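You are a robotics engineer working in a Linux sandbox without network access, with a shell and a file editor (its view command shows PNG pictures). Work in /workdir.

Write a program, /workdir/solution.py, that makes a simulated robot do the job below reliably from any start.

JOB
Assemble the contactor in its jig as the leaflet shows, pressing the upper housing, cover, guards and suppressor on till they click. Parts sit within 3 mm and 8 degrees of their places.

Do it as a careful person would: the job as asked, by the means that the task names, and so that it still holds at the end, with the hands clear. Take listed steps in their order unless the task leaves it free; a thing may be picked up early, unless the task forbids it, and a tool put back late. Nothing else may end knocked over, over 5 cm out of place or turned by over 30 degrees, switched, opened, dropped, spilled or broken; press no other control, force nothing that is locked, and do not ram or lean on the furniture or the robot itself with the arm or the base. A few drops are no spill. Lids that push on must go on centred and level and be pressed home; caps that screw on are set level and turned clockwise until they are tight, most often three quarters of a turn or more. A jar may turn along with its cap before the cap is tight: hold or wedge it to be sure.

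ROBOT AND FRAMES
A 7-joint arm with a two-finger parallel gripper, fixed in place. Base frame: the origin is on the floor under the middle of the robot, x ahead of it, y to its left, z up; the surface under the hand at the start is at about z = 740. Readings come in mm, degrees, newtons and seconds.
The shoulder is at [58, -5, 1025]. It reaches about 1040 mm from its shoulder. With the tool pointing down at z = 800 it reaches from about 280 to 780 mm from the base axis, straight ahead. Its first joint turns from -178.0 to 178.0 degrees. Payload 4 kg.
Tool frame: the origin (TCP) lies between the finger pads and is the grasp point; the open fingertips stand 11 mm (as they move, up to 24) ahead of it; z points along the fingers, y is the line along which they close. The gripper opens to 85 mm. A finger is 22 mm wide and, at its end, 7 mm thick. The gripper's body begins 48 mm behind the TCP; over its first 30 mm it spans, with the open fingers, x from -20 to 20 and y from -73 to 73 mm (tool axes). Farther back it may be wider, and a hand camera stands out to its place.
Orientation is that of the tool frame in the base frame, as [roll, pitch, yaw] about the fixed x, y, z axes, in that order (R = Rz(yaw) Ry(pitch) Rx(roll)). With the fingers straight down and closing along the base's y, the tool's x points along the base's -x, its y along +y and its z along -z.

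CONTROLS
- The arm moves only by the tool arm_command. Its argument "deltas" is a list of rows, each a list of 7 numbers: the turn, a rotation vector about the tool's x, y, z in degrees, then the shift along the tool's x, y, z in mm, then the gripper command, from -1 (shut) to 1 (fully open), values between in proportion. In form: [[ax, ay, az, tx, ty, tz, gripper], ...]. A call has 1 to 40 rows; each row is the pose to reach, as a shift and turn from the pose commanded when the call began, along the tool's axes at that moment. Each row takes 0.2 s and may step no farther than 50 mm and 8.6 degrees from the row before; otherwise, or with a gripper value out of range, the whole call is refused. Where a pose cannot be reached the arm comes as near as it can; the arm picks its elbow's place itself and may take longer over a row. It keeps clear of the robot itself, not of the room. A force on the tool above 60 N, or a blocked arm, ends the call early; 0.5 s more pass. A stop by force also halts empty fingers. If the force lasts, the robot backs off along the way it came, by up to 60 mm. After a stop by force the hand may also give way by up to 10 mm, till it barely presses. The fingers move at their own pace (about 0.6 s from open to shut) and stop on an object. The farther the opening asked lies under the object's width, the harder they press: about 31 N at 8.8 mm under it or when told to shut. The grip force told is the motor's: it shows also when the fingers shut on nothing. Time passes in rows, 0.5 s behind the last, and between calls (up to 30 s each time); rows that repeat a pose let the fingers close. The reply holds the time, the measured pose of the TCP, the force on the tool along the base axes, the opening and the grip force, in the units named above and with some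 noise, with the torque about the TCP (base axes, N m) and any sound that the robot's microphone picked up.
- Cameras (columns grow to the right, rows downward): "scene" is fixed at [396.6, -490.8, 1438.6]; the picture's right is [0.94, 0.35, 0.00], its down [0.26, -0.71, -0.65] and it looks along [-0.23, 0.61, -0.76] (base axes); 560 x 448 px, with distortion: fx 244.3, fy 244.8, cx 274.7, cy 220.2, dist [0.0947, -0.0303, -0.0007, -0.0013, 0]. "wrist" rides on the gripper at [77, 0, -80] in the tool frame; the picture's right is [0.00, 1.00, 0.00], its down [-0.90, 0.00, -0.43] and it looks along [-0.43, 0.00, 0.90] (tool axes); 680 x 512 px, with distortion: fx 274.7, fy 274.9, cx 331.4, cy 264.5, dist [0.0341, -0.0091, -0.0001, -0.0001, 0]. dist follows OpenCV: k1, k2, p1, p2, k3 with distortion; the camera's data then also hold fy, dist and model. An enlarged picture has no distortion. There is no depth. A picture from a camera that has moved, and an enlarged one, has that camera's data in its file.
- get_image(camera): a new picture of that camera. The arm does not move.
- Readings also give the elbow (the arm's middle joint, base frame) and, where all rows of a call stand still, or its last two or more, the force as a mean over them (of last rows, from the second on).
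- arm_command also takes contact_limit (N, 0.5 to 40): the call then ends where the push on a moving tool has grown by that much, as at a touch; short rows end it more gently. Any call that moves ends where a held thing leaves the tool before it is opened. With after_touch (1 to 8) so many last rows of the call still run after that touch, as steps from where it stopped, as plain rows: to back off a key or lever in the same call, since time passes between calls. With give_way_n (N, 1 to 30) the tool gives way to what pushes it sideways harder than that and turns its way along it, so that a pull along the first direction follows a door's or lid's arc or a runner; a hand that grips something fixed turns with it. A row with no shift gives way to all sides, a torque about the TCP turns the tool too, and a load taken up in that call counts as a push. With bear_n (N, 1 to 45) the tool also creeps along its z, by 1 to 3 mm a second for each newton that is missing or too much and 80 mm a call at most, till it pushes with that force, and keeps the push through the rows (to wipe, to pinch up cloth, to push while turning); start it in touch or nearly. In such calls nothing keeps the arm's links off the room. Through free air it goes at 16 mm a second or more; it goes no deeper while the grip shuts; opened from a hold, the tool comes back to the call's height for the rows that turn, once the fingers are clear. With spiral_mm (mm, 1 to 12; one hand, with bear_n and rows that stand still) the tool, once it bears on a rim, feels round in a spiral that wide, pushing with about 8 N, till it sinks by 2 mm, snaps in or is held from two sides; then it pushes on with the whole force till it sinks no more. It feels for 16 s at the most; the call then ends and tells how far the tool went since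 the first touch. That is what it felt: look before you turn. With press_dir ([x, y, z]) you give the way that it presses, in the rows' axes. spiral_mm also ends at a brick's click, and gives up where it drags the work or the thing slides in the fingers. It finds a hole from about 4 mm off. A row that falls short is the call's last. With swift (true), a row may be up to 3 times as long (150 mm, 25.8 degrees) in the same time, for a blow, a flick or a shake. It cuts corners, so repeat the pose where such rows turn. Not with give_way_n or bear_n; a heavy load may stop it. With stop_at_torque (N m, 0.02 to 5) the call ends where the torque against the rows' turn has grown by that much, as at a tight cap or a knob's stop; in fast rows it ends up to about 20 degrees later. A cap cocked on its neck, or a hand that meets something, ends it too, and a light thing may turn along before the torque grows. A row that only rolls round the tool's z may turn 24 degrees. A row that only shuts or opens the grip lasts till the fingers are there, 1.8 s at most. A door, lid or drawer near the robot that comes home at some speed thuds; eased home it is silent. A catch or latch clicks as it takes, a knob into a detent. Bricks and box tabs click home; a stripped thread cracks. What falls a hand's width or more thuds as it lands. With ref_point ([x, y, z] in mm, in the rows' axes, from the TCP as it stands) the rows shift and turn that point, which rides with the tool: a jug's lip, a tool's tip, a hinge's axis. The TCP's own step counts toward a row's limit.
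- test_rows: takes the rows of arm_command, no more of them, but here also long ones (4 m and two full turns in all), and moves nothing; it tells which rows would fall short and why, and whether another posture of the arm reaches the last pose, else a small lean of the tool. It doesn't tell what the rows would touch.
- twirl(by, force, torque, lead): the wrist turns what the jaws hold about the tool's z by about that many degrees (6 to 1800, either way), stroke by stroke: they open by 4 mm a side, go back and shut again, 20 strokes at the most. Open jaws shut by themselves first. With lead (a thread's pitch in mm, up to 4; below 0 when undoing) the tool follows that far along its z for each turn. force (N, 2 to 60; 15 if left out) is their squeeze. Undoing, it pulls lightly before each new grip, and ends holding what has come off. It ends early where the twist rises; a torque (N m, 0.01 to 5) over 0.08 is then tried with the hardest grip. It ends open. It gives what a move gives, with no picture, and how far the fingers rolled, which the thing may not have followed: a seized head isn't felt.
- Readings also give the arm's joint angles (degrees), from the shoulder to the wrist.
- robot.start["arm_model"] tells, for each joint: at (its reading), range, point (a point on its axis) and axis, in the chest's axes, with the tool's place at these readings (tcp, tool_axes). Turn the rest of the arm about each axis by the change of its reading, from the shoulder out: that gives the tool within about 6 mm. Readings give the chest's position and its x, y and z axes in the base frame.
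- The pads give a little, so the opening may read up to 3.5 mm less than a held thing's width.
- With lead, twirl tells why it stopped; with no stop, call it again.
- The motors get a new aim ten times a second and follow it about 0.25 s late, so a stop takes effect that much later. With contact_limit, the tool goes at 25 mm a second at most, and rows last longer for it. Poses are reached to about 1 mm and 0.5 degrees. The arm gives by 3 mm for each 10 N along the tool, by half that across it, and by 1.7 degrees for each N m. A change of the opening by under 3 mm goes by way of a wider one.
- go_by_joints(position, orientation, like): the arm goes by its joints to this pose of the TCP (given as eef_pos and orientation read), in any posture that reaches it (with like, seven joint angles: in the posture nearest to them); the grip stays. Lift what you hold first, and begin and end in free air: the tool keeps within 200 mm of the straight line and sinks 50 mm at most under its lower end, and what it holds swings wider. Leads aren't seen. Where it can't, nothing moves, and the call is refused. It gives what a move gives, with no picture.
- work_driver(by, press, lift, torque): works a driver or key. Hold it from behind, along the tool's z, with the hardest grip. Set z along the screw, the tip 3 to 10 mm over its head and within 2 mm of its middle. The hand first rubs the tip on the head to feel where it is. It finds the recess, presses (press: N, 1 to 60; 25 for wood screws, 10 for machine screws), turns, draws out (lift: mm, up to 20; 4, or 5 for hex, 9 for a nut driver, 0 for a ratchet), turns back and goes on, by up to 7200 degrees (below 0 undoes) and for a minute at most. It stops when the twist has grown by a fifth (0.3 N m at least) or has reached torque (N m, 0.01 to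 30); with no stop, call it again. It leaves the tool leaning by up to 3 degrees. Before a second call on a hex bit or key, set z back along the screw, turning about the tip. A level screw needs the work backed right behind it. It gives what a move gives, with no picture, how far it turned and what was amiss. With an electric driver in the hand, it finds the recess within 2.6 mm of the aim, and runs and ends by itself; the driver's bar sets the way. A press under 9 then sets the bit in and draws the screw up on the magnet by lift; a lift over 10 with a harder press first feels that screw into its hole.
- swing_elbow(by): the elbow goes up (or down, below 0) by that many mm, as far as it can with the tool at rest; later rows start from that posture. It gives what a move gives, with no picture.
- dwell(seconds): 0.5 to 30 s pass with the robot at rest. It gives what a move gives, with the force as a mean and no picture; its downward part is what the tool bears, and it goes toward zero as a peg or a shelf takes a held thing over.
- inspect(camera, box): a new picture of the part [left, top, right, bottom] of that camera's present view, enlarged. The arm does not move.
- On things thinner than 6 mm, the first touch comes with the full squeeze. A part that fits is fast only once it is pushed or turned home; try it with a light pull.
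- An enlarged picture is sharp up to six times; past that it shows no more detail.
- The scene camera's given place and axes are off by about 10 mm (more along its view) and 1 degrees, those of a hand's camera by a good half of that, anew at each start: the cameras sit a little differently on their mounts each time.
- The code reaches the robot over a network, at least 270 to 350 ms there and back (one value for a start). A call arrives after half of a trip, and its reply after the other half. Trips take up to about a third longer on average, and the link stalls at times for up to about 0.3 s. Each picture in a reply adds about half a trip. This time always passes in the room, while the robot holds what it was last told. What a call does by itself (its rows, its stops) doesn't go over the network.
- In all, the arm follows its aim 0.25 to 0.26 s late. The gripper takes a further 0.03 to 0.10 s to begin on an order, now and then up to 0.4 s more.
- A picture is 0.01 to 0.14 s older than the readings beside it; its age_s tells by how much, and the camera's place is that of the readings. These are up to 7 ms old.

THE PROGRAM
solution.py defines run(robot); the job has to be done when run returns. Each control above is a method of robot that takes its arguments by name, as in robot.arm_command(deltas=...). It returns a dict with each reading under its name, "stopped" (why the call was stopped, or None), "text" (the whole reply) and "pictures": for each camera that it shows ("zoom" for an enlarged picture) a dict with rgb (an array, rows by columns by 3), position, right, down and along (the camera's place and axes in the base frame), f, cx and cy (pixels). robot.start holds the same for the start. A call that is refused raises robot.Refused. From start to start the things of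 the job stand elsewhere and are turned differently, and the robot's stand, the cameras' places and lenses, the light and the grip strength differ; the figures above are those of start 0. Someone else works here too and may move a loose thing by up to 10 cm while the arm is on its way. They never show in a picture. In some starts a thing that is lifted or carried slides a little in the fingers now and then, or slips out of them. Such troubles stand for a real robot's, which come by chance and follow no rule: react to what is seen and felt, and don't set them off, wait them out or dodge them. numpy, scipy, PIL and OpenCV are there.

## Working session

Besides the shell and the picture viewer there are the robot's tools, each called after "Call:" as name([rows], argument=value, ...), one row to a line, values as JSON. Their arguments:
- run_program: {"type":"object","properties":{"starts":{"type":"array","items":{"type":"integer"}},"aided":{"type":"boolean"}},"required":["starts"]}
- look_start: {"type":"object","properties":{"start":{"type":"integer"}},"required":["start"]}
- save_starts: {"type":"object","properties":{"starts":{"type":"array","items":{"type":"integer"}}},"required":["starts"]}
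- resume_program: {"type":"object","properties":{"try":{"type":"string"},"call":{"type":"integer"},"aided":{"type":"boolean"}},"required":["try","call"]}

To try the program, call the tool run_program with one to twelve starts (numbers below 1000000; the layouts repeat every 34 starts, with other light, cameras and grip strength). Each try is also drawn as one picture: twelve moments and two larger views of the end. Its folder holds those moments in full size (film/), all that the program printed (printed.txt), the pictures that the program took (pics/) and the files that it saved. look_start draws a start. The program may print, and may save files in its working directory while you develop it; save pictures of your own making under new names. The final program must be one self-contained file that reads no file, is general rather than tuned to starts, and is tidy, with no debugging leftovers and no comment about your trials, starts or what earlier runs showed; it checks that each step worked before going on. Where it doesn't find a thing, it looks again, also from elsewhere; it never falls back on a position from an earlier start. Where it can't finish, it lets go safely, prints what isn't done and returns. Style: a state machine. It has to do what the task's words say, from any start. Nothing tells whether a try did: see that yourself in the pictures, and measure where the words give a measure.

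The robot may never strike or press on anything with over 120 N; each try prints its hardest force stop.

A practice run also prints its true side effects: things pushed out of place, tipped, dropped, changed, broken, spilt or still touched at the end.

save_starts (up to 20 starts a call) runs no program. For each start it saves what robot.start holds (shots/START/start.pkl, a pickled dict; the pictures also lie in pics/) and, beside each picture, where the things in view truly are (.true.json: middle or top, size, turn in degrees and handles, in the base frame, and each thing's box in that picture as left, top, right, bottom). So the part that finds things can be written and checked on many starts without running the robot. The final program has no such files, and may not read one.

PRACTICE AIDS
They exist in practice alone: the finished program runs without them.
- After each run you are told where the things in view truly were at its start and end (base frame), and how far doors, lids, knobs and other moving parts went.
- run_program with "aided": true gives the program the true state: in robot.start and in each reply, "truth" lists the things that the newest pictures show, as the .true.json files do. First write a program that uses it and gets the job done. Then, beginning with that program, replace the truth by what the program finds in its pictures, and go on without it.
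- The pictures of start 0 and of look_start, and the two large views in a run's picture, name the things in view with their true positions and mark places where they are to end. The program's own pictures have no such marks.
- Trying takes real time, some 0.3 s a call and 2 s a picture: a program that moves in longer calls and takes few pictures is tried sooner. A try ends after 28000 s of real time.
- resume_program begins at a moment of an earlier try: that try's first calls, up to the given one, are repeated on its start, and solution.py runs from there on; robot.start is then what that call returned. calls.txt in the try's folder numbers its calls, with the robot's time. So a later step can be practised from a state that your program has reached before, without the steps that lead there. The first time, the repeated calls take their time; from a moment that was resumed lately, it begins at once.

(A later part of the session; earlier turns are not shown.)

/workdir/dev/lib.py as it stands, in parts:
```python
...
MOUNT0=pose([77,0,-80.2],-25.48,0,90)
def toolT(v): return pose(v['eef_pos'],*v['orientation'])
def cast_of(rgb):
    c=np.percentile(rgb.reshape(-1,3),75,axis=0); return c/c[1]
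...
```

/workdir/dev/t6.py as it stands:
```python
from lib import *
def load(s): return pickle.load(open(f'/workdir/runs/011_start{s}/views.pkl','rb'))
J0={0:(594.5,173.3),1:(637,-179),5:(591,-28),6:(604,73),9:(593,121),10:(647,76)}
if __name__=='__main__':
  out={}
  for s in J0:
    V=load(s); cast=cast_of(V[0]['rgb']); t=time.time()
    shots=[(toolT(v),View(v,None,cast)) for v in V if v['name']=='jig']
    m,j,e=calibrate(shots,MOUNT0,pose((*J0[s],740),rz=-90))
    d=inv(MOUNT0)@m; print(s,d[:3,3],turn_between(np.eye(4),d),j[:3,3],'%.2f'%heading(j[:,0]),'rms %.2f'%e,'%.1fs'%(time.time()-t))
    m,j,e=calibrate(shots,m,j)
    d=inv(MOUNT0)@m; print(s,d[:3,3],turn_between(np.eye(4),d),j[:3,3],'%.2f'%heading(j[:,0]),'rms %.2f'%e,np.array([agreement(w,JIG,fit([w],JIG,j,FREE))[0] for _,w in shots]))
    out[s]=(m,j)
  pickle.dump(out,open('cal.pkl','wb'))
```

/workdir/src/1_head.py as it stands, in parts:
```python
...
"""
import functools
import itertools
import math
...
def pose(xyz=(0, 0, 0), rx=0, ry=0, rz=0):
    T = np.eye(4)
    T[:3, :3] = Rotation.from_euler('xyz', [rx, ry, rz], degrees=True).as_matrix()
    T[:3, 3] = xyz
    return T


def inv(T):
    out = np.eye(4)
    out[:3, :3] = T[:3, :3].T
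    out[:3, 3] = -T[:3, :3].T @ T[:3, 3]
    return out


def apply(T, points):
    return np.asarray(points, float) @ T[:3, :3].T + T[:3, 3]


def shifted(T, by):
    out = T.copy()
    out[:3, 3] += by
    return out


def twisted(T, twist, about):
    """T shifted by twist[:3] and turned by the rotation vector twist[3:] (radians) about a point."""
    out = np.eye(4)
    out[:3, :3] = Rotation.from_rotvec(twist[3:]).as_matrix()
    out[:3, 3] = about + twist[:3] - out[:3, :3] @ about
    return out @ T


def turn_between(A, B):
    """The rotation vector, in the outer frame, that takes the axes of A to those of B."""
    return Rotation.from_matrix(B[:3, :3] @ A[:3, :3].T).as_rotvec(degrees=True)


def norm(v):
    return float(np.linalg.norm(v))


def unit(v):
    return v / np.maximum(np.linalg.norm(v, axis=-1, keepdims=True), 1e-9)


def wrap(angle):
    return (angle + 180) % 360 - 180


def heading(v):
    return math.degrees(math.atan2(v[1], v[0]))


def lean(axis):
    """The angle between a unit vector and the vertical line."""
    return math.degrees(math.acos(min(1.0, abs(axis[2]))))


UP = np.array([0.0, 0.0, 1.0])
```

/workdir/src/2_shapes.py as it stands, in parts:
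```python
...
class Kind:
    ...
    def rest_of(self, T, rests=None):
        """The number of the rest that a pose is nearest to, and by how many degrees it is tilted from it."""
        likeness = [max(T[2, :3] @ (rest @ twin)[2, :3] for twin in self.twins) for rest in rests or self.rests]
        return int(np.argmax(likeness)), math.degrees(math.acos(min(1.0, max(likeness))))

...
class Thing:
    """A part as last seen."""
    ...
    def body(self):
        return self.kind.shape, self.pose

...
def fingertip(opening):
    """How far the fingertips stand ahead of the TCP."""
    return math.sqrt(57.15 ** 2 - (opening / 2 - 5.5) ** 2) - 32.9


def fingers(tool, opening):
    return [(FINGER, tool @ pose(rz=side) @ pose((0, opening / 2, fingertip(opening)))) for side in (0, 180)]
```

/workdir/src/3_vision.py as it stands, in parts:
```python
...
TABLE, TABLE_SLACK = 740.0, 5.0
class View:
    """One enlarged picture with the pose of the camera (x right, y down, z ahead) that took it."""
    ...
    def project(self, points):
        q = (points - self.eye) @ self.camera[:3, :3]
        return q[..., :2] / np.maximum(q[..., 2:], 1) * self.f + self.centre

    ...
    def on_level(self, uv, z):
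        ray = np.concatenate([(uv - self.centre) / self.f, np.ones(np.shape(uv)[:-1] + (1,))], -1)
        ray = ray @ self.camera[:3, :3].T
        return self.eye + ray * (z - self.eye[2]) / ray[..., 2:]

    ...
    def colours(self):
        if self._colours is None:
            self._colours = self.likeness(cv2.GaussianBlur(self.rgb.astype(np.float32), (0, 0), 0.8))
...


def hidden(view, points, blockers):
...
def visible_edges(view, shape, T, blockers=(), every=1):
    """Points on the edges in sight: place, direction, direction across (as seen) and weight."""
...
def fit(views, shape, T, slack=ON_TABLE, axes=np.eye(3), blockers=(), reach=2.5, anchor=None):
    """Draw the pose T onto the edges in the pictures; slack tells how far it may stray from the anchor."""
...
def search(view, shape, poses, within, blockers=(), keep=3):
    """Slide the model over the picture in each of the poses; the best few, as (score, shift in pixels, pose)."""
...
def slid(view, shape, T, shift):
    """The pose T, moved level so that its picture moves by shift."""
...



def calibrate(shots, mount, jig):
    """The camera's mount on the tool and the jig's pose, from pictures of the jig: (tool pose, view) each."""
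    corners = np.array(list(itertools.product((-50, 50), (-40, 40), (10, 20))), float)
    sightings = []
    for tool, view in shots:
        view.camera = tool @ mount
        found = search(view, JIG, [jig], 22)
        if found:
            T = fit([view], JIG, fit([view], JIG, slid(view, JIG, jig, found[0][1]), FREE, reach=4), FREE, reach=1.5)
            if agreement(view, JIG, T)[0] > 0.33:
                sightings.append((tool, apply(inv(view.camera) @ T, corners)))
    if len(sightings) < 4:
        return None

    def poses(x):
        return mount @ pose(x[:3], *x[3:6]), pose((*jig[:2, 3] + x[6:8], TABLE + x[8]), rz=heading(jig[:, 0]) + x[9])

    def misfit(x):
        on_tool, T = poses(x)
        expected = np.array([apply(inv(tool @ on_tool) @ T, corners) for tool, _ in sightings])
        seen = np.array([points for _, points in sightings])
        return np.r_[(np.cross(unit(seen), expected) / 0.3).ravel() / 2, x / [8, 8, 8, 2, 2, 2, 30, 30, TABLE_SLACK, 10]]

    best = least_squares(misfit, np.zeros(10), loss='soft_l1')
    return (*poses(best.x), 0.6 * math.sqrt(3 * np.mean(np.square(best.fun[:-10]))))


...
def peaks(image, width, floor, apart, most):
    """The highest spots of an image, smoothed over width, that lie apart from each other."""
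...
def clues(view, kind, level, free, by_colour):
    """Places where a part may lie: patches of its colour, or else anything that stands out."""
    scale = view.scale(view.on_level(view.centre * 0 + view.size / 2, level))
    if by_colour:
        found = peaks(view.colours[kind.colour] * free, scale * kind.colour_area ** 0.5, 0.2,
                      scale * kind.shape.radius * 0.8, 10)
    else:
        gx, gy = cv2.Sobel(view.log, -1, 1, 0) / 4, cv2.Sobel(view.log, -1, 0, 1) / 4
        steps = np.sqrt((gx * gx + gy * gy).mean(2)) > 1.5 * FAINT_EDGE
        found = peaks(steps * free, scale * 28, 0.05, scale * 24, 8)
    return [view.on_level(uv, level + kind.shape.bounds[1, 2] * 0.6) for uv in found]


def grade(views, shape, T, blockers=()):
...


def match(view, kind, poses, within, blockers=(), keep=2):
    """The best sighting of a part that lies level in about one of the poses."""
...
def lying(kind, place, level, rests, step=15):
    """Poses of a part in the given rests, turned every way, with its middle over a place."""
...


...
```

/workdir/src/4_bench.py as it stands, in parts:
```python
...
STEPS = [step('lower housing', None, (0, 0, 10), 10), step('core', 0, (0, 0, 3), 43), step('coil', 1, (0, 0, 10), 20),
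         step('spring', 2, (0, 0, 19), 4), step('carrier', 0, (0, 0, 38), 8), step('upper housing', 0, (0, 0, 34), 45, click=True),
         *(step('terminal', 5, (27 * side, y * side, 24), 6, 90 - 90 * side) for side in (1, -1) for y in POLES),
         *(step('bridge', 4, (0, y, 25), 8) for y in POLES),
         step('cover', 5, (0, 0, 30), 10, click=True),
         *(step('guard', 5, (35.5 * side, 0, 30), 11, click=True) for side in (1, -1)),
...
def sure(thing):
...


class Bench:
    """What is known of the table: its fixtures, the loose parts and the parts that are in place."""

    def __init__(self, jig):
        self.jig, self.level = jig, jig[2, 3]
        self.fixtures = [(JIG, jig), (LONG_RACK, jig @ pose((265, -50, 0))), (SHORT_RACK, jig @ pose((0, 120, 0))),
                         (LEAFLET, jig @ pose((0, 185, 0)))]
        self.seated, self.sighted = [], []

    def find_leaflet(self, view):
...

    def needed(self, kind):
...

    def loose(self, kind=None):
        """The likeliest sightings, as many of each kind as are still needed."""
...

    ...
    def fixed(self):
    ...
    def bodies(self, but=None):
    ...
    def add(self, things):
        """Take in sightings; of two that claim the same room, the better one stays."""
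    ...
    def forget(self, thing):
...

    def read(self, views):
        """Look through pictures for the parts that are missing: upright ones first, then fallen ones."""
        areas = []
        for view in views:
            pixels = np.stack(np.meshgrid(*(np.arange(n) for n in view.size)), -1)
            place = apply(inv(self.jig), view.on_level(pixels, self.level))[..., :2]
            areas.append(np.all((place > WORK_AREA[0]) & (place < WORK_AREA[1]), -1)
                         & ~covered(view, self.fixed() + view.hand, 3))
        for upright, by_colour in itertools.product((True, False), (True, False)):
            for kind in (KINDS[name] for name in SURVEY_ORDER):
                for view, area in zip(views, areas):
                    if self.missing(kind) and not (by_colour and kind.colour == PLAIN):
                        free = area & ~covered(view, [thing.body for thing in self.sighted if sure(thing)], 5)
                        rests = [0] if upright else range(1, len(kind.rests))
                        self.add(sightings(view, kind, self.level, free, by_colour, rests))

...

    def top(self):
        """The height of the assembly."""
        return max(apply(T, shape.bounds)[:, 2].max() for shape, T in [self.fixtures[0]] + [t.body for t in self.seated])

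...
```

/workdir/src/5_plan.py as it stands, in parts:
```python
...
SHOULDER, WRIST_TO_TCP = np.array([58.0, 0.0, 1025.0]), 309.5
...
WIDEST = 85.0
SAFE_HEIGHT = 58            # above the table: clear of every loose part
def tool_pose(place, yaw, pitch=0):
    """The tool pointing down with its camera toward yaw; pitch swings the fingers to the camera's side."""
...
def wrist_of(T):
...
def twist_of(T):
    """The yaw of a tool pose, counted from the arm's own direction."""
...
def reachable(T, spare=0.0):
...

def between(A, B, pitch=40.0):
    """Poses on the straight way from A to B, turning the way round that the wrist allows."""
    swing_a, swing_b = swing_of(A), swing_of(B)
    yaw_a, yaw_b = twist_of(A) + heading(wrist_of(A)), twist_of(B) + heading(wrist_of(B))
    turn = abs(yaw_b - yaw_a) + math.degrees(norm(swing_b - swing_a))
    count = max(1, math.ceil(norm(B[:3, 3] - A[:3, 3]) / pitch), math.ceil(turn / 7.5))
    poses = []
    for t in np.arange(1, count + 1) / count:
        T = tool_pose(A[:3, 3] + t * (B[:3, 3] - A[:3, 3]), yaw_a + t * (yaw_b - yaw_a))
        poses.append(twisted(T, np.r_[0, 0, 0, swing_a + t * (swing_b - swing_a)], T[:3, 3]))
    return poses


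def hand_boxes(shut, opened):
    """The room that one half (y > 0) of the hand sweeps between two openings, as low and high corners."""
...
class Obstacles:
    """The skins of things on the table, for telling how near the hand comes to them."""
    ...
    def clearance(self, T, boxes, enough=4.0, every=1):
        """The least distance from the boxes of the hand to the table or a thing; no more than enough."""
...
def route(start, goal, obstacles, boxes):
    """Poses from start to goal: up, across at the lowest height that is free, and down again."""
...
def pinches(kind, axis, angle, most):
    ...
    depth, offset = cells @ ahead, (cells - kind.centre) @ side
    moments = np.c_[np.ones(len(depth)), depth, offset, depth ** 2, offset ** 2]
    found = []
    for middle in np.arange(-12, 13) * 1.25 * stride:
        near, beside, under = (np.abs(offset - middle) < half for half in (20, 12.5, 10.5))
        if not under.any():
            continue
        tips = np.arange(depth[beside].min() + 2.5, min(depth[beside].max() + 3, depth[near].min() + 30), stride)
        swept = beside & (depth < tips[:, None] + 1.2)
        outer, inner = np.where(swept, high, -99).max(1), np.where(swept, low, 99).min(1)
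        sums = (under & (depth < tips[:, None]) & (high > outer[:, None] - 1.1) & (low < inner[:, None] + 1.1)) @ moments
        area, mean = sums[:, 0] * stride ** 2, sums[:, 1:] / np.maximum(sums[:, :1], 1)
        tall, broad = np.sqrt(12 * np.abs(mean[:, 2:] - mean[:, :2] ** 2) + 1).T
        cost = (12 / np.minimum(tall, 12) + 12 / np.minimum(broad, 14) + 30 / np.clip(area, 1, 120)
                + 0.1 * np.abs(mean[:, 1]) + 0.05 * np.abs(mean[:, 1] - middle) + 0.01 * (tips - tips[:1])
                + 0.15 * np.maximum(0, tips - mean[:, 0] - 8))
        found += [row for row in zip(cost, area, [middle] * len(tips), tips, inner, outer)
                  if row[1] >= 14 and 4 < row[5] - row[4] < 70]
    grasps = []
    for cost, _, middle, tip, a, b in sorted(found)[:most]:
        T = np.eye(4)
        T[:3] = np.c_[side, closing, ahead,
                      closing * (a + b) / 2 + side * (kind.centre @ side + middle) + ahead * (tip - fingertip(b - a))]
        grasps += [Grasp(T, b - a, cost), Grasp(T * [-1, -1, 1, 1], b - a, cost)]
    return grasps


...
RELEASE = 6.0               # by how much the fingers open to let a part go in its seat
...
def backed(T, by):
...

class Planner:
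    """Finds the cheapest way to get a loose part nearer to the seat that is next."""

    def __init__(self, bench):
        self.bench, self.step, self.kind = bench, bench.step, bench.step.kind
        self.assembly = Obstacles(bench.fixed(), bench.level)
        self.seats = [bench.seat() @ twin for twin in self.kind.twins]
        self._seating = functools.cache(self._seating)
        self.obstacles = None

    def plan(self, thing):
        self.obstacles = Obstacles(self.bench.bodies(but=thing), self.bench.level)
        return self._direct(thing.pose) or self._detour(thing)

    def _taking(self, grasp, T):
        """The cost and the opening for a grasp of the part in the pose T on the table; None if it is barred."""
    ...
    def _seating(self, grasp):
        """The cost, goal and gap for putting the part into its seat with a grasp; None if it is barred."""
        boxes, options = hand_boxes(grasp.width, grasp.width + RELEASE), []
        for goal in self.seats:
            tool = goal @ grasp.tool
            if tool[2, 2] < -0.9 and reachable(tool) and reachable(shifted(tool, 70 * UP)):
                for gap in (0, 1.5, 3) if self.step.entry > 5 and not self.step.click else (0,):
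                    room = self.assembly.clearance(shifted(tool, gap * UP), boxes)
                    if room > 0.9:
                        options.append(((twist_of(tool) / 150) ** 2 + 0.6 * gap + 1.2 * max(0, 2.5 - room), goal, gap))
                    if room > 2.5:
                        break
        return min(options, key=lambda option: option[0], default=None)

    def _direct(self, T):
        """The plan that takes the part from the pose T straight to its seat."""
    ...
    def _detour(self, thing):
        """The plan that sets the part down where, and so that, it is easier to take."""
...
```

```bash
cd /workdir && python - <<'E'
p='src/5_plan.py'; s=open(p).read()
s=s.replace("swept = beside & (depth < tips[:, None] + 1.2)","swept = beside & (depth < tips[:, None] + 2 * stride - 0.1)")
s=s.replace("(tip - fingertip(b - a))","(tip - fingertip(b - a - 1))")
s=s.replace("+ 0.6 * gap +","+ 0.4 * gap +")
open(p,'w').write(s)
p='src/1_head.py'; s=open(p).read()
s=s.replace("import functools\n","import enum\nimport functools\n")
open(p,'w').write(s)
p='src/3_vision.py'; s=open(p).read()
s=s.replace("found = search(view, JIG, [jig], 22)","found = search(view, JIG, [jig], 32)").replace("\n\n\n\ndef calibrate","\n\n\ndef calibrate")
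s=s.replace("view.centre * 0 + view.size / 2","view.size / 2")
s+='''

def find_jig(view):
    """The jig's pose in a wide picture, found from its yellow label; None if it is not there."""
    best, label = (0.4, None), (0, 43, 0)
    for uv in peaks(view.colours[BRASS], 12, 0.1, 30, 12):
        place = np.r_[view.on_level(uv, TABLE + 10)[:2], TABLE]
        if norm(place[:2]) < 900:
            poses = [pose(place, rz=yaw) @ pose(label) for yaw in range(0, 360, 6)]
            for _, shift, T in search(view, JIG, poses, 30, keep=1):
                T = fit([view], JIG, slid(view, JIG, T, shift), (30, 30, 10, 0.3, 0.3, 30), reach=5)
                best = max(best, (grade([view], JIG, T), T), key=lambda found: found[0])
    return best[1]
'''
open(p,'w').write(s)
E
cat > src/6_arm.py <<'E'


# ---------------------------------------------------------------- the arm and its camera

GIVE = np.array([0.15, 0.15, 0.3])      # mm for each newton, along the tool's axes


class Arm:
    """Moves the tool through poses in the base frame and keeps the last readings."""

    def __init__(self, robot):
        self.robot, self.opening, self.clicked = robot, robot.start['gripper_width'], False
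        self._note(robot.start)

    def _note(self, reply):
        self.tool = pose(reply['eef_pos'], *reply['orientation'])
        self.width, self.joints = reply['gripper_width'], reply['joint angles']
        self.force = np.array(reply.get('mean force', reply['wrist_force']))
        self.stopped = reply.get('stopped')
        self.clicked = self.clicked or 'click' in reply.get('text', '')

    def rest(self, seconds=0.5):
        self._note(self.robot.dwell(seconds=seconds))

    def go(self, poses, **options):
        """Pass through the poses; False if the arm was stopped on the way or fell short."""
        while poses:
            steps = [inv(self.tool) @ T for T in poses[:40]]
            rows = [[*turn_between(np.eye(4), T), *T[:3, 3], min(self.opening / 42.5 - 1, 1)] for T in steps]
            rows = list(itertools.takewhile(lambda row: norm(row[:3]) < 150, rows))
            self._note(self.robot.arm_command(deltas=np.array(rows).tolist(), **options))
            last, poses = poses[len(rows) - 1], poses[len(rows):]
            if self.stopped or (not options and (norm(last[:3, 3] - self.tool[:3, 3]) > 9
                                                 or norm(turn_between(last, self.tool)) > 3)):
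                return False
            if poses:
                poses = between(self.tool, poses[0], 48, 8.3) + poses[1:]
        return True

    def go_by_joints(self, T):
        """Go to a pose in the usual posture, with the elbow up."""
        like = [heading(wrist_of(T)), 25, 0, 90, 0, 65, twist_of(T)]
        angles = Rotation.from_matrix(T[:3, :3]).as_euler('xyz', degrees=True)
        self._note(self.robot.go_by_joints(position=T[:3, 3].tolist(), orientation=angles.tolist(), like=like))

    def grip(self, opening):
        self.opening = opening
        self.go([self.tool])

    def glide(self, goal, limit=None):
        """Go straight and steadily to a pose; with a limit, False if a push of that much stopped the tool."""
        guard = {'contact_limit': limit} if limit else {}
        return self.go(between(self.tool, goal, 2 if limit else 12), give_way_n=30, **guard)

    def settle(self, goal, within=0.45):
        """Go to a pose nearby, and correct until the tool stands over it as closely as it can."""
        for attempt in range(8):
            off = (inv(goal) @ self.tool)[:3, 3]
            if norm(off[:2]) < within + 0.04 * attempt and abs(off[2]) < 1.5 and norm(turn_between(goal, self.tool)) < 0.7:
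                break
            if not self.go(between(self.tool, goal, 12)):
                return False
        return True

    def bear(self, force, rows=5, **options):
        """Push straight down with a force."""
        self.go([self.tool] * rows, bear_n=force, press_dir=(-self.tool[2, :3]).tolist(), **options)

    def relax(self):
        """Give way until the tool no longer pushes on anything."""
        for _ in range(4):
            self.rest()
            if norm(self.force) < 2.5:
                break
            self.glide(self.tool @ pose(GIVE * (self.force @ self.tool[:3, :3])))


class Eye:
    """The hand camera."""

    def __init__(self, robot, arm):
        self.robot, self.arm, self.lens = robot, arm, robot.start['pictures']['wrist']
        camera = np.eye(4)
        camera[:3] = np.transpose([self.lens[key] for key in ('right', 'down', 'along', 'position')])
        self.mount, self.cast = inv(arm.tool) @ camera, None

    def vantage(self, point, distance, yaw, pitch, aside):
        """The tool pose from which the camera sees a point so far off, and aside degrees above its middle."""
        T = tool_pose((0, 0, 0), yaw, pitch)
        return shifted(T, point - apply(T @ self.mount @ pose(rx=aside), (0, 0, distance)))

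    def picture(self, box):
        """An enlarged picture of a part of the camera's view."""
        self.arm.rest()
        picture = self.robot.inspect(camera='wrist', box=[int(v) for v in box])['pictures']['zoom']
        if self.cast is None:
            table = np.percentile(picture['rgb'].reshape(-1, 3), 75, axis=0)
            self.cast = table / table[1]
        return View(picture, self.arm.tool @ self.mount, self.cast, fingers(self.arm.tool, self.arm.width))

    def look(self, points):
        """An enlarged picture that just holds the points."""
        seen = apply(inv(self.arm.tool @ self.mount), points)
        uv = seen[:, :2] / np.maximum(seen[:, 2:], 20) * self.lens['f'] + (self.lens['cx'], self.lens['cy'])
        size = np.array(self.lens['rgb'].shape[1::-1])
        low, high = np.clip(uv.min(0), 0, size), np.clip(uv.max(0), 0, size)
        half = size / 2 * np.clip(((high - low) / size).max(), 1 / 6, 1)
        middle = np.clip((low + high) / 2, half, size - half)
        return self.picture([*middle - half, *middle + half])


def around(shape, T, margin=0.0):
    """The corners of a box that holds a body, with a level margin."""
    corners = apply(T, list(itertools.product(*shape.bounds.T)))
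    return np.concatenate([corners + (x, y, 0) for x in (-margin, margin) for y in (-margin, margin)])
E
cat > src/7_job.py <<'E'


# ---------------------------------------------------------------- the state machine

State = enum.Enum('State', 'FIND_JIG CALIBRATE SURVEY CHOOSE MEASURE SEEK PICK PUT_DOWN AIM INSERT PRESS RELEASE '
                           'CHECK FINISH GIVE_UP DONE')

WIDE_BOX = (60, 60, 620, 380)
# Views of the jig for calibration: distance, yaw, pitch and the angle off the picture's middle.
CALIBRATION = ((230, 0, 0, 25), (230, -80, 0, 5), (230, -150, 0, 5), (330, -90, 20, 0), (230, 0, 25, 0),
               (230, 80, 0, 5), (230, 150, 0, 5))
IN_HAND = (3, 0.3, 3, 0.6, 10, 0.6)     # how far a held part may have slid, in the tool's axes
ATTEMPTS = 10


class Job:
    """Each state is a method that does its work and returns the state that follows."""

    def __init__(self, robot):
        self.arm = Arm(robot)
        self.eye = Eye(robot, self.arm)
        self.jig = self.bench = self.planner = self.thing = self.plan = None
        self.held = None        # the held part's pose in the tool's frame
        self.place = None       # where a lost part is to be looked for first
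        self.attempts = self.surveys = 0
        self.reason = ''

    def run(self):
        state = State.FIND_JIG
        while state is not State.DONE:
            state = getattr(self, state.name.lower())()

    def fail(self, reason):
        self.reason = reason
        return State.GIVE_UP

    def travel(self, goal, opening=None):
        """Carry the hand, and what it holds, over everything to a pose."""
        arm = self.arm
        if self.held is None:
            arm.opening = arm.opening if opening is None else opening
            boxes = hand_boxes(min(arm.opening, arm.width), max(arm.opening, arm.width))
        else:
            corners = around(self.thing.kind.shape, self.held)
            corners[:, 1] = np.abs(corners[:, 1])
            boxes = np.r_[hand_boxes(arm.width, arm.width), [[corners.min(0) * (1, 0, 1), corners.max(0)]]]
        obstacles = Obstacles(self.bench.bodies(but=None if self.held is None else self.thing), self.bench.level)
        return arm.go(route(arm.tool, goal, obstacles, boxes))

    def overlook(self, place, distance):
        """A picture of the table round a place, from as nearly above it as the arm reaches."""
        inward = -unit(np.r_[place[:2] - SHOULDER[:2], 0])
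        for slant in range(0, 50, 5):
            T = self.eye.vantage(place, distance, heading(-inward), 9.5 + slant, 16)
            if reachable(T, 10):
                break
        self.travel(T, WIDEST)
        return self.eye.picture((161, 57, 501, 313))

    def find_jig(self):
        for yaw in (0, 25, -25, 50, -50):
            T = pose(rz=yaw) @ tool_pose((560, 0, 1080), 0, 20)
            self.arm.go_by_joints(T)
            self.arm.grip(WIDEST)
            self.jig = find_jig(self.eye.picture(WIDE_BOX))
            if self.jig is not None:
                self.bench = Bench(self.jig)
                return State.CALIBRATE
        return self.fail('the jig was not found')

    def calibrate(self):
        arm, eye, shots = self.arm, self.eye, []
        azimuth, jig = heading(self.jig[:3, 3] - SHOULDER), self.jig
        for distance, yaw, pitch, aside in CALIBRATION:
            self.travel(eye.vantage(jig[:3, 3] + 10 * UP, distance, azimuth + yaw, pitch, aside))
            view = eye.look(around(JIG, jig, 12))
            shots.append((arm.tool, view))
        found = calibrate(shots, eye.mount, jig)
        found = found and calibrate(shots, *found[:2])
        if not found or found[2] > 0.8:
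            self.attempts += 1
            return State.FIND_JIG if self.attempts < 3 else self.fail('the camera could not be calibrated on the jig')
        eye.mount, self.bench, self.attempts = found[0], Bench(found[1]), 0
        self.travel(tool_pose(np.r_[apply(found[1], (0, -70, 0))[:2], 1080], azimuth, 20))
        self.bench.find_leaflet(eye.picture(WIDE_BOX))
        return State.SURVEY

    def survey(self):
        """Look over the whole work area; each time from other places."""
        bench, shift = self.bench, (self.surveys % 2) * np.array([-60, -50, 0])
        self.surveys += 1
        if self.surveys > 8:
            return self.fail(f'the {bench.step.kind.name} was not found')
        places = [apply(bench.jig, shift + (x * way, y, 0)) for y, way in ((125, 1), (-60, -1), (-245, 1))
                  for x in (-250, 0, 250)]
        bench.sighted = []
        bench.read([self.overlook(place, 330) for place in places])
        return State.CHOOSE

    def choose(self):
        bench = self.bench
        if len(bench.seated) == len(STEPS):
            return State.FINISH
        self.attempts += 1
        if self.attempts > ATTEMPTS:
            return self.fail(f'the {bench.step.kind.name} could not be put in')
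        things = bench.loose(bench.step.kind)
        if not things:
            return State.SURVEY
        self.planner = Planner(bench)
        plans = [(self.planner.plan(thing, only_direct=True), thing) for thing in things if sure(thing)]
        self.plan, self.thing = min((pair for pair in plans if pair[0]), key=lambda pair: pair[0].cost,
                                    default=(None, things[0]))
        return State.MEASURE

    def hover(self):
        """Where the hand waits before it comes straight at the part."""
        tool = self.thing.pose @ self.plan.grasp.tool
        tip = apply(tool, (0, 0, fingertip(self.plan.opening)))[2]
        top = around(*self.thing.body)[:, 2].max()
        return backed(tool, min(max(self.bench.level + SAFE_HEIGHT + 2 - tip, top + 22 - tip) / -tool[2, 2], 70))

    def measure(self):
        """Look closely at the part until there is a plan and the hand stands ready for it."""
        bench, thing, views = self.bench, self.thing, []
        for turn in (0, 70, -70, 0):
            if self.plan:
                self.travel(self.hover(), self.plan.opening)
            else:
                self.travel(self.close_vantage(thing.middle, turn), WIDEST)
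            views.append(self.eye.look(around(*thing.body, 10)))
            found = relocate(views[-2:], thing, bench.level, bench.bodies(but=thing))
            bench.forget(thing)
            if not sure(found):
                self.place = thing.middle
                return State.SEEK
            self.thing = thing = found
            bench.add([thing])
            self.plan = self.planner.plan(thing, like=self.plan)
            if (self.plan and norm(self.hover()[:3, 3] - self.arm.tool[:3, 3]) < 20
                    and norm(turn_between(self.hover(), self.arm.tool)) < 20):
                return State.PICK
        return State.PICK if self.plan else State.CHOOSE

    def close_vantage(self, place, turn):
        azimuth = heading(place - SHOULDER)
        poses = [self.eye.vantage(place, distance, azimuth + yaw, pitch, 0)
                 for distance in (185, 230) for yaw, pitch in ((turn, 0), (turn, 15), (turn / 2, 30), (0, 45), (0, 60))]
        obstacles = Obstacles(self.bench.bodies(), self.bench.level)
        return next((T for T in poses if reachable(T, 10) and obstacles.clearance(T, hand_boxes(0, WIDEST), 10) >= 10),
                    poses[-1])

    def seek(self):
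        """Look round the place where a part was last known to be."""
        bench = self.bench
        view = self.overlook(np.r_[self.place[:2], bench.level], 380)
        bench.doubt(view)
        bench.read([view])
        return State.SURVEY if len(bench.loose(bench.step.kind)) < bench.needed(bench.step.kind) else State.CHOOSE

    def pick(self):
        arm, thing, grasp = self.arm, self.thing, self.plan.grasp
        tool, hover = thing.pose @ grasp.tool, self.hover()
        above = min(around(thing.kind.shape, inv(grasp.tool))[:, 2].min() - fingertip(self.plan.opening) - 3, -5)
        self.travel(hover, self.plan.opening)
        if arm.glide(backed(tool, -above), 4) and arm.settle(backed(tool, -above), 0.7) and arm.glide(tool, 4):
            before = arm.tool
            arm.grip(0)
            if -4 < arm.width - grasp.width < 1.5:
                self.held = gripped(inv(before) @ thing.pose, inv(grasp.tool))
                self.bench.forget(thing)
                if not arm.glide(shifted(arm.tool, 25 * UP)):
                    return self.lost()
                return State.AIM if self.plan.final else State.PUT_DOWN
            arm.grip(self.plan.opening)
        arm.glide(hover)
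        self.place = thing.middle
        return State.SEEK

    def lost(self):
        """The part has left the hand."""
        self.place, self.held = apply(self.arm.tool, (0, 0, 20)), None
        self.arm.grip(self.plan.opening)
        return State.SEEK

    def holds(self):
        return abs(self.arm.width - self.plan.grasp.width) < 5

    def see_held(self, view):
        """Measure how the part lies in the hand; False if it is not to be seen there."""
        shape, tool = self.thing.kind.shape, self.arm.tool
        T = fit([view], shape, tool @ self.held, IN_HAND, tool[:3, :3])
        self.held = inv(tool) @ T
        return True

    def put_down(self):
        arm, goal, shape = self.arm, self.plan.goal, self.thing.kind.shape
        if not self.travel(shifted(goal @ inv(self.held), 20 * UP)) or not self.holds():
            return self.lost()
        self.see_held(self.eye.look(around(shape, arm.tool @ self.held, 6)))
        arm.settle(shifted(goal @ inv(self.held), 8 * UP), 2)
        arm.glide(shifted(arm.tool, -12 * UP), 2)
        arm.relax()
        self.thing.pose, self.held = arm.tool @ self.held, None
        arm.grip(min(self.plan.grasp.width + 20, WIDEST))
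        arm.glide(backed(arm.tool, 35))
        self.bench.add([self.thing])
        self.plan = self.planner.plan(self.thing)
        return State.MEASURE

    def over_seat(self, height):
        """The tool's pose with the held part so high above its seat."""
        goal = self.bench.seat() @ inv(self.planner.seats[0]) @ self.plan.goal
        return shifted(goal @ inv(self.held), height * UP)

    def height(self):
        """How far the held part is above its seat."""
        return (self.arm.tool @ self.held)[2, 3] - self.bench.seat()[2, 3]

    def aim(self):
        """Hold the part over the assembly and measure both in one picture."""
        arm, bench, shape = self.arm, self.bench, self.thing.kind.shape
        if not self.travel(self.over_seat(bench.top() + 10 - bench.seat()[2, 3])) or not self.holds():
            return self.lost()
        view = self.eye.look(np.r_[around(shape, arm.tool @ self.held, 4), around(shape, bench.seat(), 6)])
        self.see_held(view)
        bench.measure_host(view, [(shape, arm.tool @ self.held)])
        return State.INSERT

    def insert(self):
        arm, step, gap = self.arm, self.bench.step, self.plan.gap
        arm.clicked = False
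        arm.settle(self.over_seat(self.height()), 0.8)
        if arm.glide(self.over_seat(step.entry + 2.5), 4):
            arm.settle(self.over_seat(step.entry + 2.5))
            arm.glide(shifted(arm.tool, ((gap or -1.5) - self.height()) * UP), 5)
        if self.height() > gap + (3 if step.click else 1.2):
            arm.bear(8, 2, spiral_mm=2.5)
        return State.PRESS if step.click else State.RELEASE

    def press(self):
        for force in (15, 28, 42):
            if not self.arm.clicked:
                self.arm.bear(force)
        return State.RELEASE

    def release(self):
        arm = self.arm
        arm.relax()
        self.thing.pose, self.held = arm.tool @ self.held, None
        arm.grip(self.plan.grasp.width + RELEASE)
        tip = apply(arm.tool, (0, 0, fingertip(arm.opening)))[2]
        arm.glide(shifted(arm.tool, (max(self.bench.top(), around(*self.thing.body)[:, 2].max()) + 12 - tip) * UP))
        return State.CHECK

    def check(self):
        """See that the part sits in its seat."""
        arm, bench, kind = self.arm, self.bench, self.thing.kind
        seat = bench.seat() @ inv(self.planner.seats[0]) @ self.plan.goal
        arm.opening = WIDEST
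        arm.go(between(arm.tool, shifted(arm.tool, 25 * UP)))
        view = self.eye.look(around(kind.shape, seat, 6))
        T = fit([view], kind.shape, seat, (1.5, 1.5, 0.3, 0.5, 0.5, 3), blockers=bench.fixed())
        bench.seated.append(Thing(kind, T, grade([view], kind.shape, T, bench.fixed())))
        self.attempts = 0
        return State.CHOOSE

    def finish(self):
        self.travel(tool_pose(np.r_[apply(self.bench.jig, (0, -120, 0))[:2], 1020], 0))
        print('The contactor is assembled.')
        return State.DONE

    def give_up(self):
        print(f'Not done: {self.reason}.')
        return State.DONE


def run(robot):
    Job(robot).run()
E
python - <<'E'
p='/workdir/src/5_plan.py'; s=open(p).read()
s=s.replace("def between(A, B, pitch=40.0):","def between(A, B, pitch=40.0, sweep=7.5):").replace("math.ceil(turn / 7.5)","math.ceil(turn / sweep)")
s=s.replace('''    def plan(self, thing):
        self.obstacles = Obstacles(self.bench.bodies(but=thing), self.bench.level)
        return self._direct(thing.pose) or self._detour(thing)
''','''    def plan(self, thing, like=None, only_direct=False):
        """The best plan for a part, or None; an earlier plan for it is kept if it still serves."""
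        self.obstacles = Obstacles(self.bench.bodies(but=thing), self.bench.level)
        if like and like.final and lean(thing.pose[:3, 2]) < 5:
            taking = self._taking(like.grasp, thing.pose)
            if taking and taking[1] >= like.opening:
                return like
        return self._direct(thing.pose) or (None if only_direct else self._detour(thing))
''')
s=s.replace('''class Planner:''','''def gripped(T, planned):
    """A part's pose T in the tool's frame, once the pads have centred and squared it as planned."""
    off = T @ inv(planned)
    return pose((off[0, 3], 0, off[2, 3]), ry=turn_between(planned, T)[1]) @ planned


class Planner:''')
open(p,'w').write(s)
p='/workdir/src/4_bench.py'; s=open(p).read()
s=s.replace('''    def read(self, views):''','''    def doubt(self, view):
        """Drop the sightings that a new picture does not bear out."""
        for thing in list(self.sighted):
            if not hidden(view, apply(thing.pose, thing.kind.shape.corners.reshape(-1, 3)), ()).any():
                self.forget(thing)
                if sure(thing):
                    self.add([t for t in [match(view, thing.kind, [thing.pose], 4)] if sure(t)])

    def read(self, views):''')
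s=s.replace('''    def top(self):''','''    def measure_host(self, view, blockers):
        """Follow the part that is to take the next one, as it may have shifted within its play."""
        if self.step.host is not None:
            host = self.seated[self.step.host]
            blockers = blockers + [body for body in self.fixed() if body[1] is not host.pose]
            host.pose = fit([view], *host.body, (0.5, 0.5, 0.1, 0.1, 0.1, 0.6), blockers=blockers, reach=1.5)

    def top(self):''')
s=s.replace('''class Bench:''','''def relocate(views, thing, level, blockers):
    """Measure a part afresh, in close pictures of the place where it was seen."""
    kind, view = thing.kind, views[-1]
    turns = range(0, 360, 30) if kind.shape.see_through else (-8, -4, 0, 4, 8)
    near = [twisted(thing.pose, np.r_[0, 0, 0, 0, 0, math.radians(a)], thing.middle) for a in turns]
    found = match(view, kind, near, 7, blockers)
    if not sure(found):
        found = match(view, kind, lying(kind, thing.middle, level, range(len(kind.rests))), 14, blockers, 4)
    return found


class Bench:''')
open(p,'w').write(s)
E
cat > dev/wrap.py <<'E'


# ================= development wrapper =================
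import pickle as _pk, time as _time, base64 as _b64, traceback as _tb
np.set_printoptions(precision=2, suppress=True, linewidth=200)
_LOG = open('log.txt', 'w'); _T0 = _time.time(); _J = None
def log(*a):
    print(*a, file=_LOG, flush=True)
def pstr(T):
    return '%s r%s' % (T[:3, 3], Rotation.from_matrix(T[:3, :3]).as_euler('xyz', degrees=True).round(1))
def jstr(T):
    return pstr(inv(_J.bench.jig) @ T) if _J and _J.bench else pstr(T)
class _Rob:
    def __init__(s, r): s.r = r; s.start = r.start; s.Refused = r.Refused; s.n = CALL0; s.truth = None; s.pic = 0
    def __getattr__(s, name):
        def f(**kw):
            s.n += 1
            rep = getattr(s.r, name)(**kw)
            if name == 'inspect':
                s.truth = rep.get('truth'); s.pic = s.n; log('   %d inspect' % s.n, kw['box'])
            elif name != 'dwell' or 'sound' in rep['text']:
                T = pose(rep['eef_pos'], *rep['orientation'])
                extra = [l for l in rep['text'].split('\n') if l.split(':')[0] not in ('clock','eef_pos','orientation','wrist_force','wrist_torque','gripper_width','grip_force','joint angles','elbow','chest position','chest axes','mean force',"joints allow a turn about the tool's z of") and not l.startswith('truth')]
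                h = ''
                if _J and _J.held is not None and _J.plan.final:
                    d = inv(_J.bench.seat()) @ T @ _J.held; h = 'part ' + pstr(d)
                log('   %d t%.0f %s%d' % (s.n, rep['clock'], name[:3], len(kw.get('deltas', []))), {k: v for k, v in kw.items() if k in ('contact_limit', 'bear_n', 'spiral_mm')} or '',
                    h or jstr(T), 'F', rep['wrist_force'], 'w', rep['gripper_width'], ' | '.join(extra)[:150])
            return rep
        return f
def _draw(view, items, tag):
    im = np.ascontiguousarray((255 * (view.rgb[..., ::-1] / 255.) ** 0.7).astype(np.uint8))
    for sh, T, bl, col in items:
        p, a, c, w = visible_edges(view, sh, T, bl)
        for (u, v), ww in zip(view.project(p), w):
            cv2.circle(im, (int(round(u * 16)), int(round(v * 16))), 16, col if ww > .31 else (255, 120, 0), -1, cv2.LINE_AA, 4)
    cv2.imwrite('o%04d_%s.jpg' % (getattr(view, 'n', 0), tag), im)
def _truth(kind, T):
    tr = _R.truth
    if not tr: return ''
    tr = tr['things'] if isinstance(tr, dict) else tr
    m = apply(T, kind.shape.middle)
    c = [(norm(np.array(q['centre']) - m), q) for q in tr if kind.name.split()[0] in q['name'] and 'centre' in q]
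    if not c: return 'truth none'
    d, q = min(c, key=lambda x: x[0])
    return 'truth-est %s yaw %.1f tilt %s' % (np.array(q['centre']) - m, wrap(2 * (q['yaw'] - heading(T[:, 0]))) / 2, q['tilt'])
def _hook(owner, name):
    def deco(f):
        orig = getattr(owner, name) if owner else globals()[name]
        g = lambda *a, **k: f(orig, *a, **k)
        setattr(owner, name, g) if owner else globals().__setitem__(name, g)
    return deco
_VIEWS = {}
@_hook(Eye, 'picture')
def _(orig, s, box):
    v = orig(s, box); v.n = _R.pic
    _VIEWS[v.n] = dict(f=v.f, cx=v.centre[0], cy=v.centre[1], camera=v.camera, tool=s.arm.tool, width=s.arm.width, cast=s.cast, truth=_R.truth, state=_J.state.name, held=_J.held,
                       seated=[(t.kind.name, t.pose) for t in _J.bench.seated] if _J.bench else None, jig=_J.bench and _J.bench.jig, thing=_J.thing and (_J.thing.kind.name, _J.thing.pose))
    _pk.dump(_VIEWS, open('views.pkl', 'wb'))
    return v
@_hook(None, 'calibrate')
def _(orig, shots, mount, jig):
    r = orig(shots, mount, jig); log('calibrated', r and (pstr(r[0]), pstr(r[1]), '%.2f' % r[2]), 'from', pstr(jig)); return r
@_hook(Bench, 'read')
def _(orig, s, views):
    t = _time.time(); orig(s, views)
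    log('read %.0fs' % (_time.time() - t), 'leaflet', jstr(s.fixtures[-1][1]))
    for k in KINDS.values():
        if s.needed(k): log('  ', k.name, s.needed(k), ' '.join('%.2f[%d,%d r%d]' % (t.score, *t.middle[:2], k.rest_of(t.pose)[0]) for t in s.sighted if t.kind is k))
    for v in views: _draw(v, [(*t.body, (), (0, 0, 255) if sure(t) else (0, 255, 255)) for t in s.loose()] + [(*b, (), (0, 255, 0)) for b in s.fixtures], 'survey')
@_hook(None, 'relocate')
def _(orig, views, thing, level, blockers):
    r = orig(views, thing, level, blockers)
    log('relocated', r.kind.name, '%.2f' % r.score, pstr(r.pose), 'moved', r.middle - thing.middle, _truth(r.kind, r.pose))
    _draw(views[-1], [(*r.body, blockers, (0, 0, 255))], 'measure'); return r
@_hook(Job, 'see_held')
def _(orig, s, view):
    h0 = s.held; r = orig(s, view); sh = s.thing.kind.shape; T = s.arm.tool @ s.held
    log('held', r, 'slid', apply(s.held, sh.middle) - apply(h0, sh.middle), turn_between(h0, s.held), 'grade %.2f (was %.2f)' % (grade([view], sh, T), grade([view], sh, s.arm.tool @ h0)), _truth(s.thing.kind, T))
    view.items = [(sh, T, (), (0, 0, 255))]; _draw(view, view.items, 'held'); return r
@_hook(Bench, 'measure_host')
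def _(orig, s, view, blockers):
    a = s.seat(); orig(s, view, blockers); log('host moved', pstr(inv(a) @ s.seat()), 'seat', jstr(s.seat()))
    _draw(view, view.items + [(*s.host(), blockers + [b for b in s.fixed() if b[1] is not s.host()[1]], (0, 255, 0))], 'held')
def _desc(p):
    T = p.grasp.tool
    return 'close %s w%.0f ahead %s cam %s tip %s open %.0f final %s gap %.1f cost %.1f' % ('xyz'[np.abs(T[:3, 1]).argmax()], p.grasp.width, T[:3, 2], T[:3, 0].round(), apply(T, (0, 0, fingertip(p.grasp.width))), p.opening, p.final, p.gap, p.cost)
def _things(ts): return [(t.kind.name, t.pose, t.score) for t in ts]
@_hook(Job, 'run')
def _(orig, s):
    s.state = State.FIND_JIG
    if RESUME:
        c = _pk.loads(_b64.b64decode(RESUME)); s.bench = Bench(c['jig']); s.bench.fixtures[-1] = (LEAFLET, c['leaflet'])
        s.bench.seated, s.bench.sighted = ([Thing(KINDS[n], T, sc) for n, T, sc in c[k]] for k in ('seated', 'sighted'))
        s.eye.mount, s.eye.cast, s.surveys, s.state = c['mount'], c['cast'], 1, State.CHOOSE
    ck = {}
    while s.state is not State.DONE:
        if s.state is State.CHOOSE:
            b = s.bench
            ck[_R.n] = dict(jig=b.jig, leaflet=b.fixtures[-1][1], seated=_things(b.seated), sighted=_things(b.sighted), mount=s.eye.mount, cast=s.eye.cast, lens={k: (v if k != 'rgb' else v.shape) for k, v in s.eye.lens.items()}, step=len(b.seated))
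            _pk.dump(ck, open('ck.pkl', 'wb'))
            if len(b.seated) >= STOP: break
        log('== %s step %s %s (%.0fs)' % (s.state.name, s.bench and len(s.bench.seated), s.bench.step.kind.name if s.bench and len(s.bench.seated) < len(STEPS) else '', _time.time() - _T0))
        if s.state is State.PICK: log('plan', _desc(s.plan))
        n = s.bench and len(s.bench.seated); was = s.state
        seat = s.bench.seat() if was is State.CHECK else None
        s.state = getattr(s, s.state.name.lower())()
        if was is State.CHECK and len(s.bench.seated) > n:
            t = s.bench.seated[-1]; log('seated', t.kind.name, '%.2f' % t.score, 'off', pstr(inv(seat) @ t.pose), 'in jig', jstr(t.pose), _truth(t.kind, t.pose))
def run(robot):
    global _J, _R
    _R = _Rob(robot)
    if RESUME:
        c = _pk.loads(_b64.b64decode(RESUME)); lens = dict(c['lens']); lens['rgb'] = np.zeros(lens['rgb'], np.uint8)
        _R.start = dict(robot.start, pictures={'wrist': lens})
        if 'eef_pos' not in _R.start: _R.start = dict(_R.dwell(seconds=0.5), pictures={'wrist': lens})
    _J = Job(_R)
    try: _J.run()
    except Exception: log(_tb.format_exc()); print(_tb.format_exc()[-600:])
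    print('dev: %d seated, %d calls, %.0fs' % (len(_J.bench.seated) if _J.bench else -1, _R.n, _time.time() - _T0))
E
cat > dev/build.py <<'E'
import glob,sys,argparse,pickle,base64
ap=argparse.ArgumentParser(); ap.add_argument('--final',action='store_true'); ap.add_argument('--stop',type=int,default=99); ap.add_argument('--resume'); ap.add_argument('--step',type=int); ap.add_argument('--extra')
a=ap.parse_args()
src=''.join(open(f).read() for f in sorted(glob.glob('/workdir/src/[1-9]_*.py')))
if not a.final:
    res=None; call=0
    if a.resume:
        ck=pickle.load(open(f'/workdir/runs/{a.resume}/ck.pkl','rb')); call=min(n for n,c in ck.items() if c['step']==a.step)
        res=base64.b64encode(pickle.dumps(ck[call])).decode(); print('resume at call',call)
    src+=f'\nSTOP={a.stop}\nRESUME={res!r}\nCALL0={call}\n'+open('/workdir/dev/wrap.py').read()
    if a.extra: src+=open(a.extra).read()
open('/workdir/solution.py','w').write(src); compile(src,'s','exec'); print(len(src.split('\n')),'lines')
E
python dev/build.py --stop 6; cd dev; cat > t12.py <<'E'
from t6 import *
cal=pickle.load(open('cal.pkl','rb'))
for s in J0:
    V=load(s); t=time.time(); w=View(V[0],toolT(V[0])@MOUNT0,cast_of(V[0]['rgb']),fingers(toolT(V[0]),85)); T=find_jig(w)
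    print(s,None if T is None else (T[:3,3],heading(T[:,0]),grade([w],JIG,T)),cal[s][1][:3,3],'%.1fs'%(time.time()-t))
E
python t12.py
```

```text
1665 lines
0 (array([594.2 , 178.9 , 749.67]), -89.85092770799834, 0.7345466672622452) [594.89 173.24 740.3 ] 4.3s
1 (array([ 639.3 , -182.46,  736.3 ]), -90.2579094740423, 0.5518048744176918) [ 644.91 -177.06  740.92] 3.7s
5 (array([591.1 , -29.38, 731.58]), -90.571339189088, 0.6782472735033453) [594.95 -26.78 740.16] 3.6s
6 (array([603.37,  71.68, 744.54]), -90.00685041928816, 0.6470342423080413) [594.95  73.17 740.41] 2.9s
9 (array([594.84, 118.62, 747.29]), -90.55270954855435, 0.643304358417194) [595.05 123.27 740.25] 4.2s
10 (array([646.6 ,  75.42, 744.36]), -89.97042922541782, 0.6961297656483023) [644.99  73.32 740.59] 4.3s
```

Call:
run_program(starts=[0], aided=true)

```text
start 0: the program ran to its end; ended at 770 s after 546 calls; force stops 0; side effects: none; picture: runs/015_start0/film.png
truly, at the start (base frame, mm): lower housing middle [681.0, 383.0, 763.0], turned -169.0 degrees; magnet core middle [575.0, 402.0, 755.0], turned 48.0 degrees; copper coil middle [459.0, 169.0, 751.0], turned 175.0 degrees; return spring middle [442.0, 103.0, 747.0], turned 30.0 degrees; contact carrier middle [534.0, 324.0, 757.0], turned -13.0 degrees; brass terminal middle [349.0, 69.0, 748.0], turned 99.0 degrees; brass terminal middle [429.0, -124.0, 748.0], turned 33.0 degrees; brass terminal middle [599.0, -40.0, 748.0], turned 5.0 degrees; brass terminal middle [644.0, -17.0, 748.0], turned 52.0 degrees; brass terminal middle [697.0, 110.0, 748.0], turned 106.0 degrees; brass terminal middle [553.0, -175.0, 748.0], turned 49.0 degrees; contact bridge middle [502.0, 196.0, 751.0], turned 82.0 degrees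; contact bridge middle [352.0, 161.0, 751.0], turned 45.0 degrees; contact bridge middle [666.0, 134.0, 744.0], turned 102.0 degrees; upper housing middle [447.0, 288.0, 758.0], turned 86.0 degrees; arc cover middle [659.0, 279.0, 755.0], turned -132.0 degrees
truly, at the end (base frame, mm): lower housing middle [681.0, 383.0, 763.0], turned -169.0 degrees; magnet core middle [575.0, 402.0, 755.0], turned 48.0 degrees; copper coil middle [459.0, 169.0, 751.0], turned 175.0 degrees; return spring middle [442.0, 103.0, 747.0], turned 30.0 degrees; contact carrier middle [534.0, 324.0, 757.0], turned -13.0 degrees; brass terminal middle [349.0, 69.0, 748.0], turned 99.0 degrees; brass terminal middle [429.0, -124.0, 748.0], turned 33.0 degrees; brass terminal middle [599.0, -40.0, 748.0], turned 5.0 degrees; brass terminal middle [644.0, -17.0, 748.0], turned 52.0 degrees; brass terminal middle [697.0, 110.0, 748.0], turned 106.0 degrees; brass terminal middle [553.0, -175.0, 748.0], turned 49.0 degrees; contact bridge middle [502.0, 196.0, 751.0], turned 82.0 degrees; contact bridge middle [352.0, 161.0, 751.0], turned 45.0 degrees; contact bridge middle [666.0, 134.0, 744.0], turned 102.0 degrees; upper housing middle [447.0, 288.0, 758.0], turned 86.0 degrees; arc cover middle [659.0, 279.0, 755.0], turned -132.0 degrees
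Not done: the lower housing could not be put in.
dev: 0 seated, 546 calls, 1830s
```

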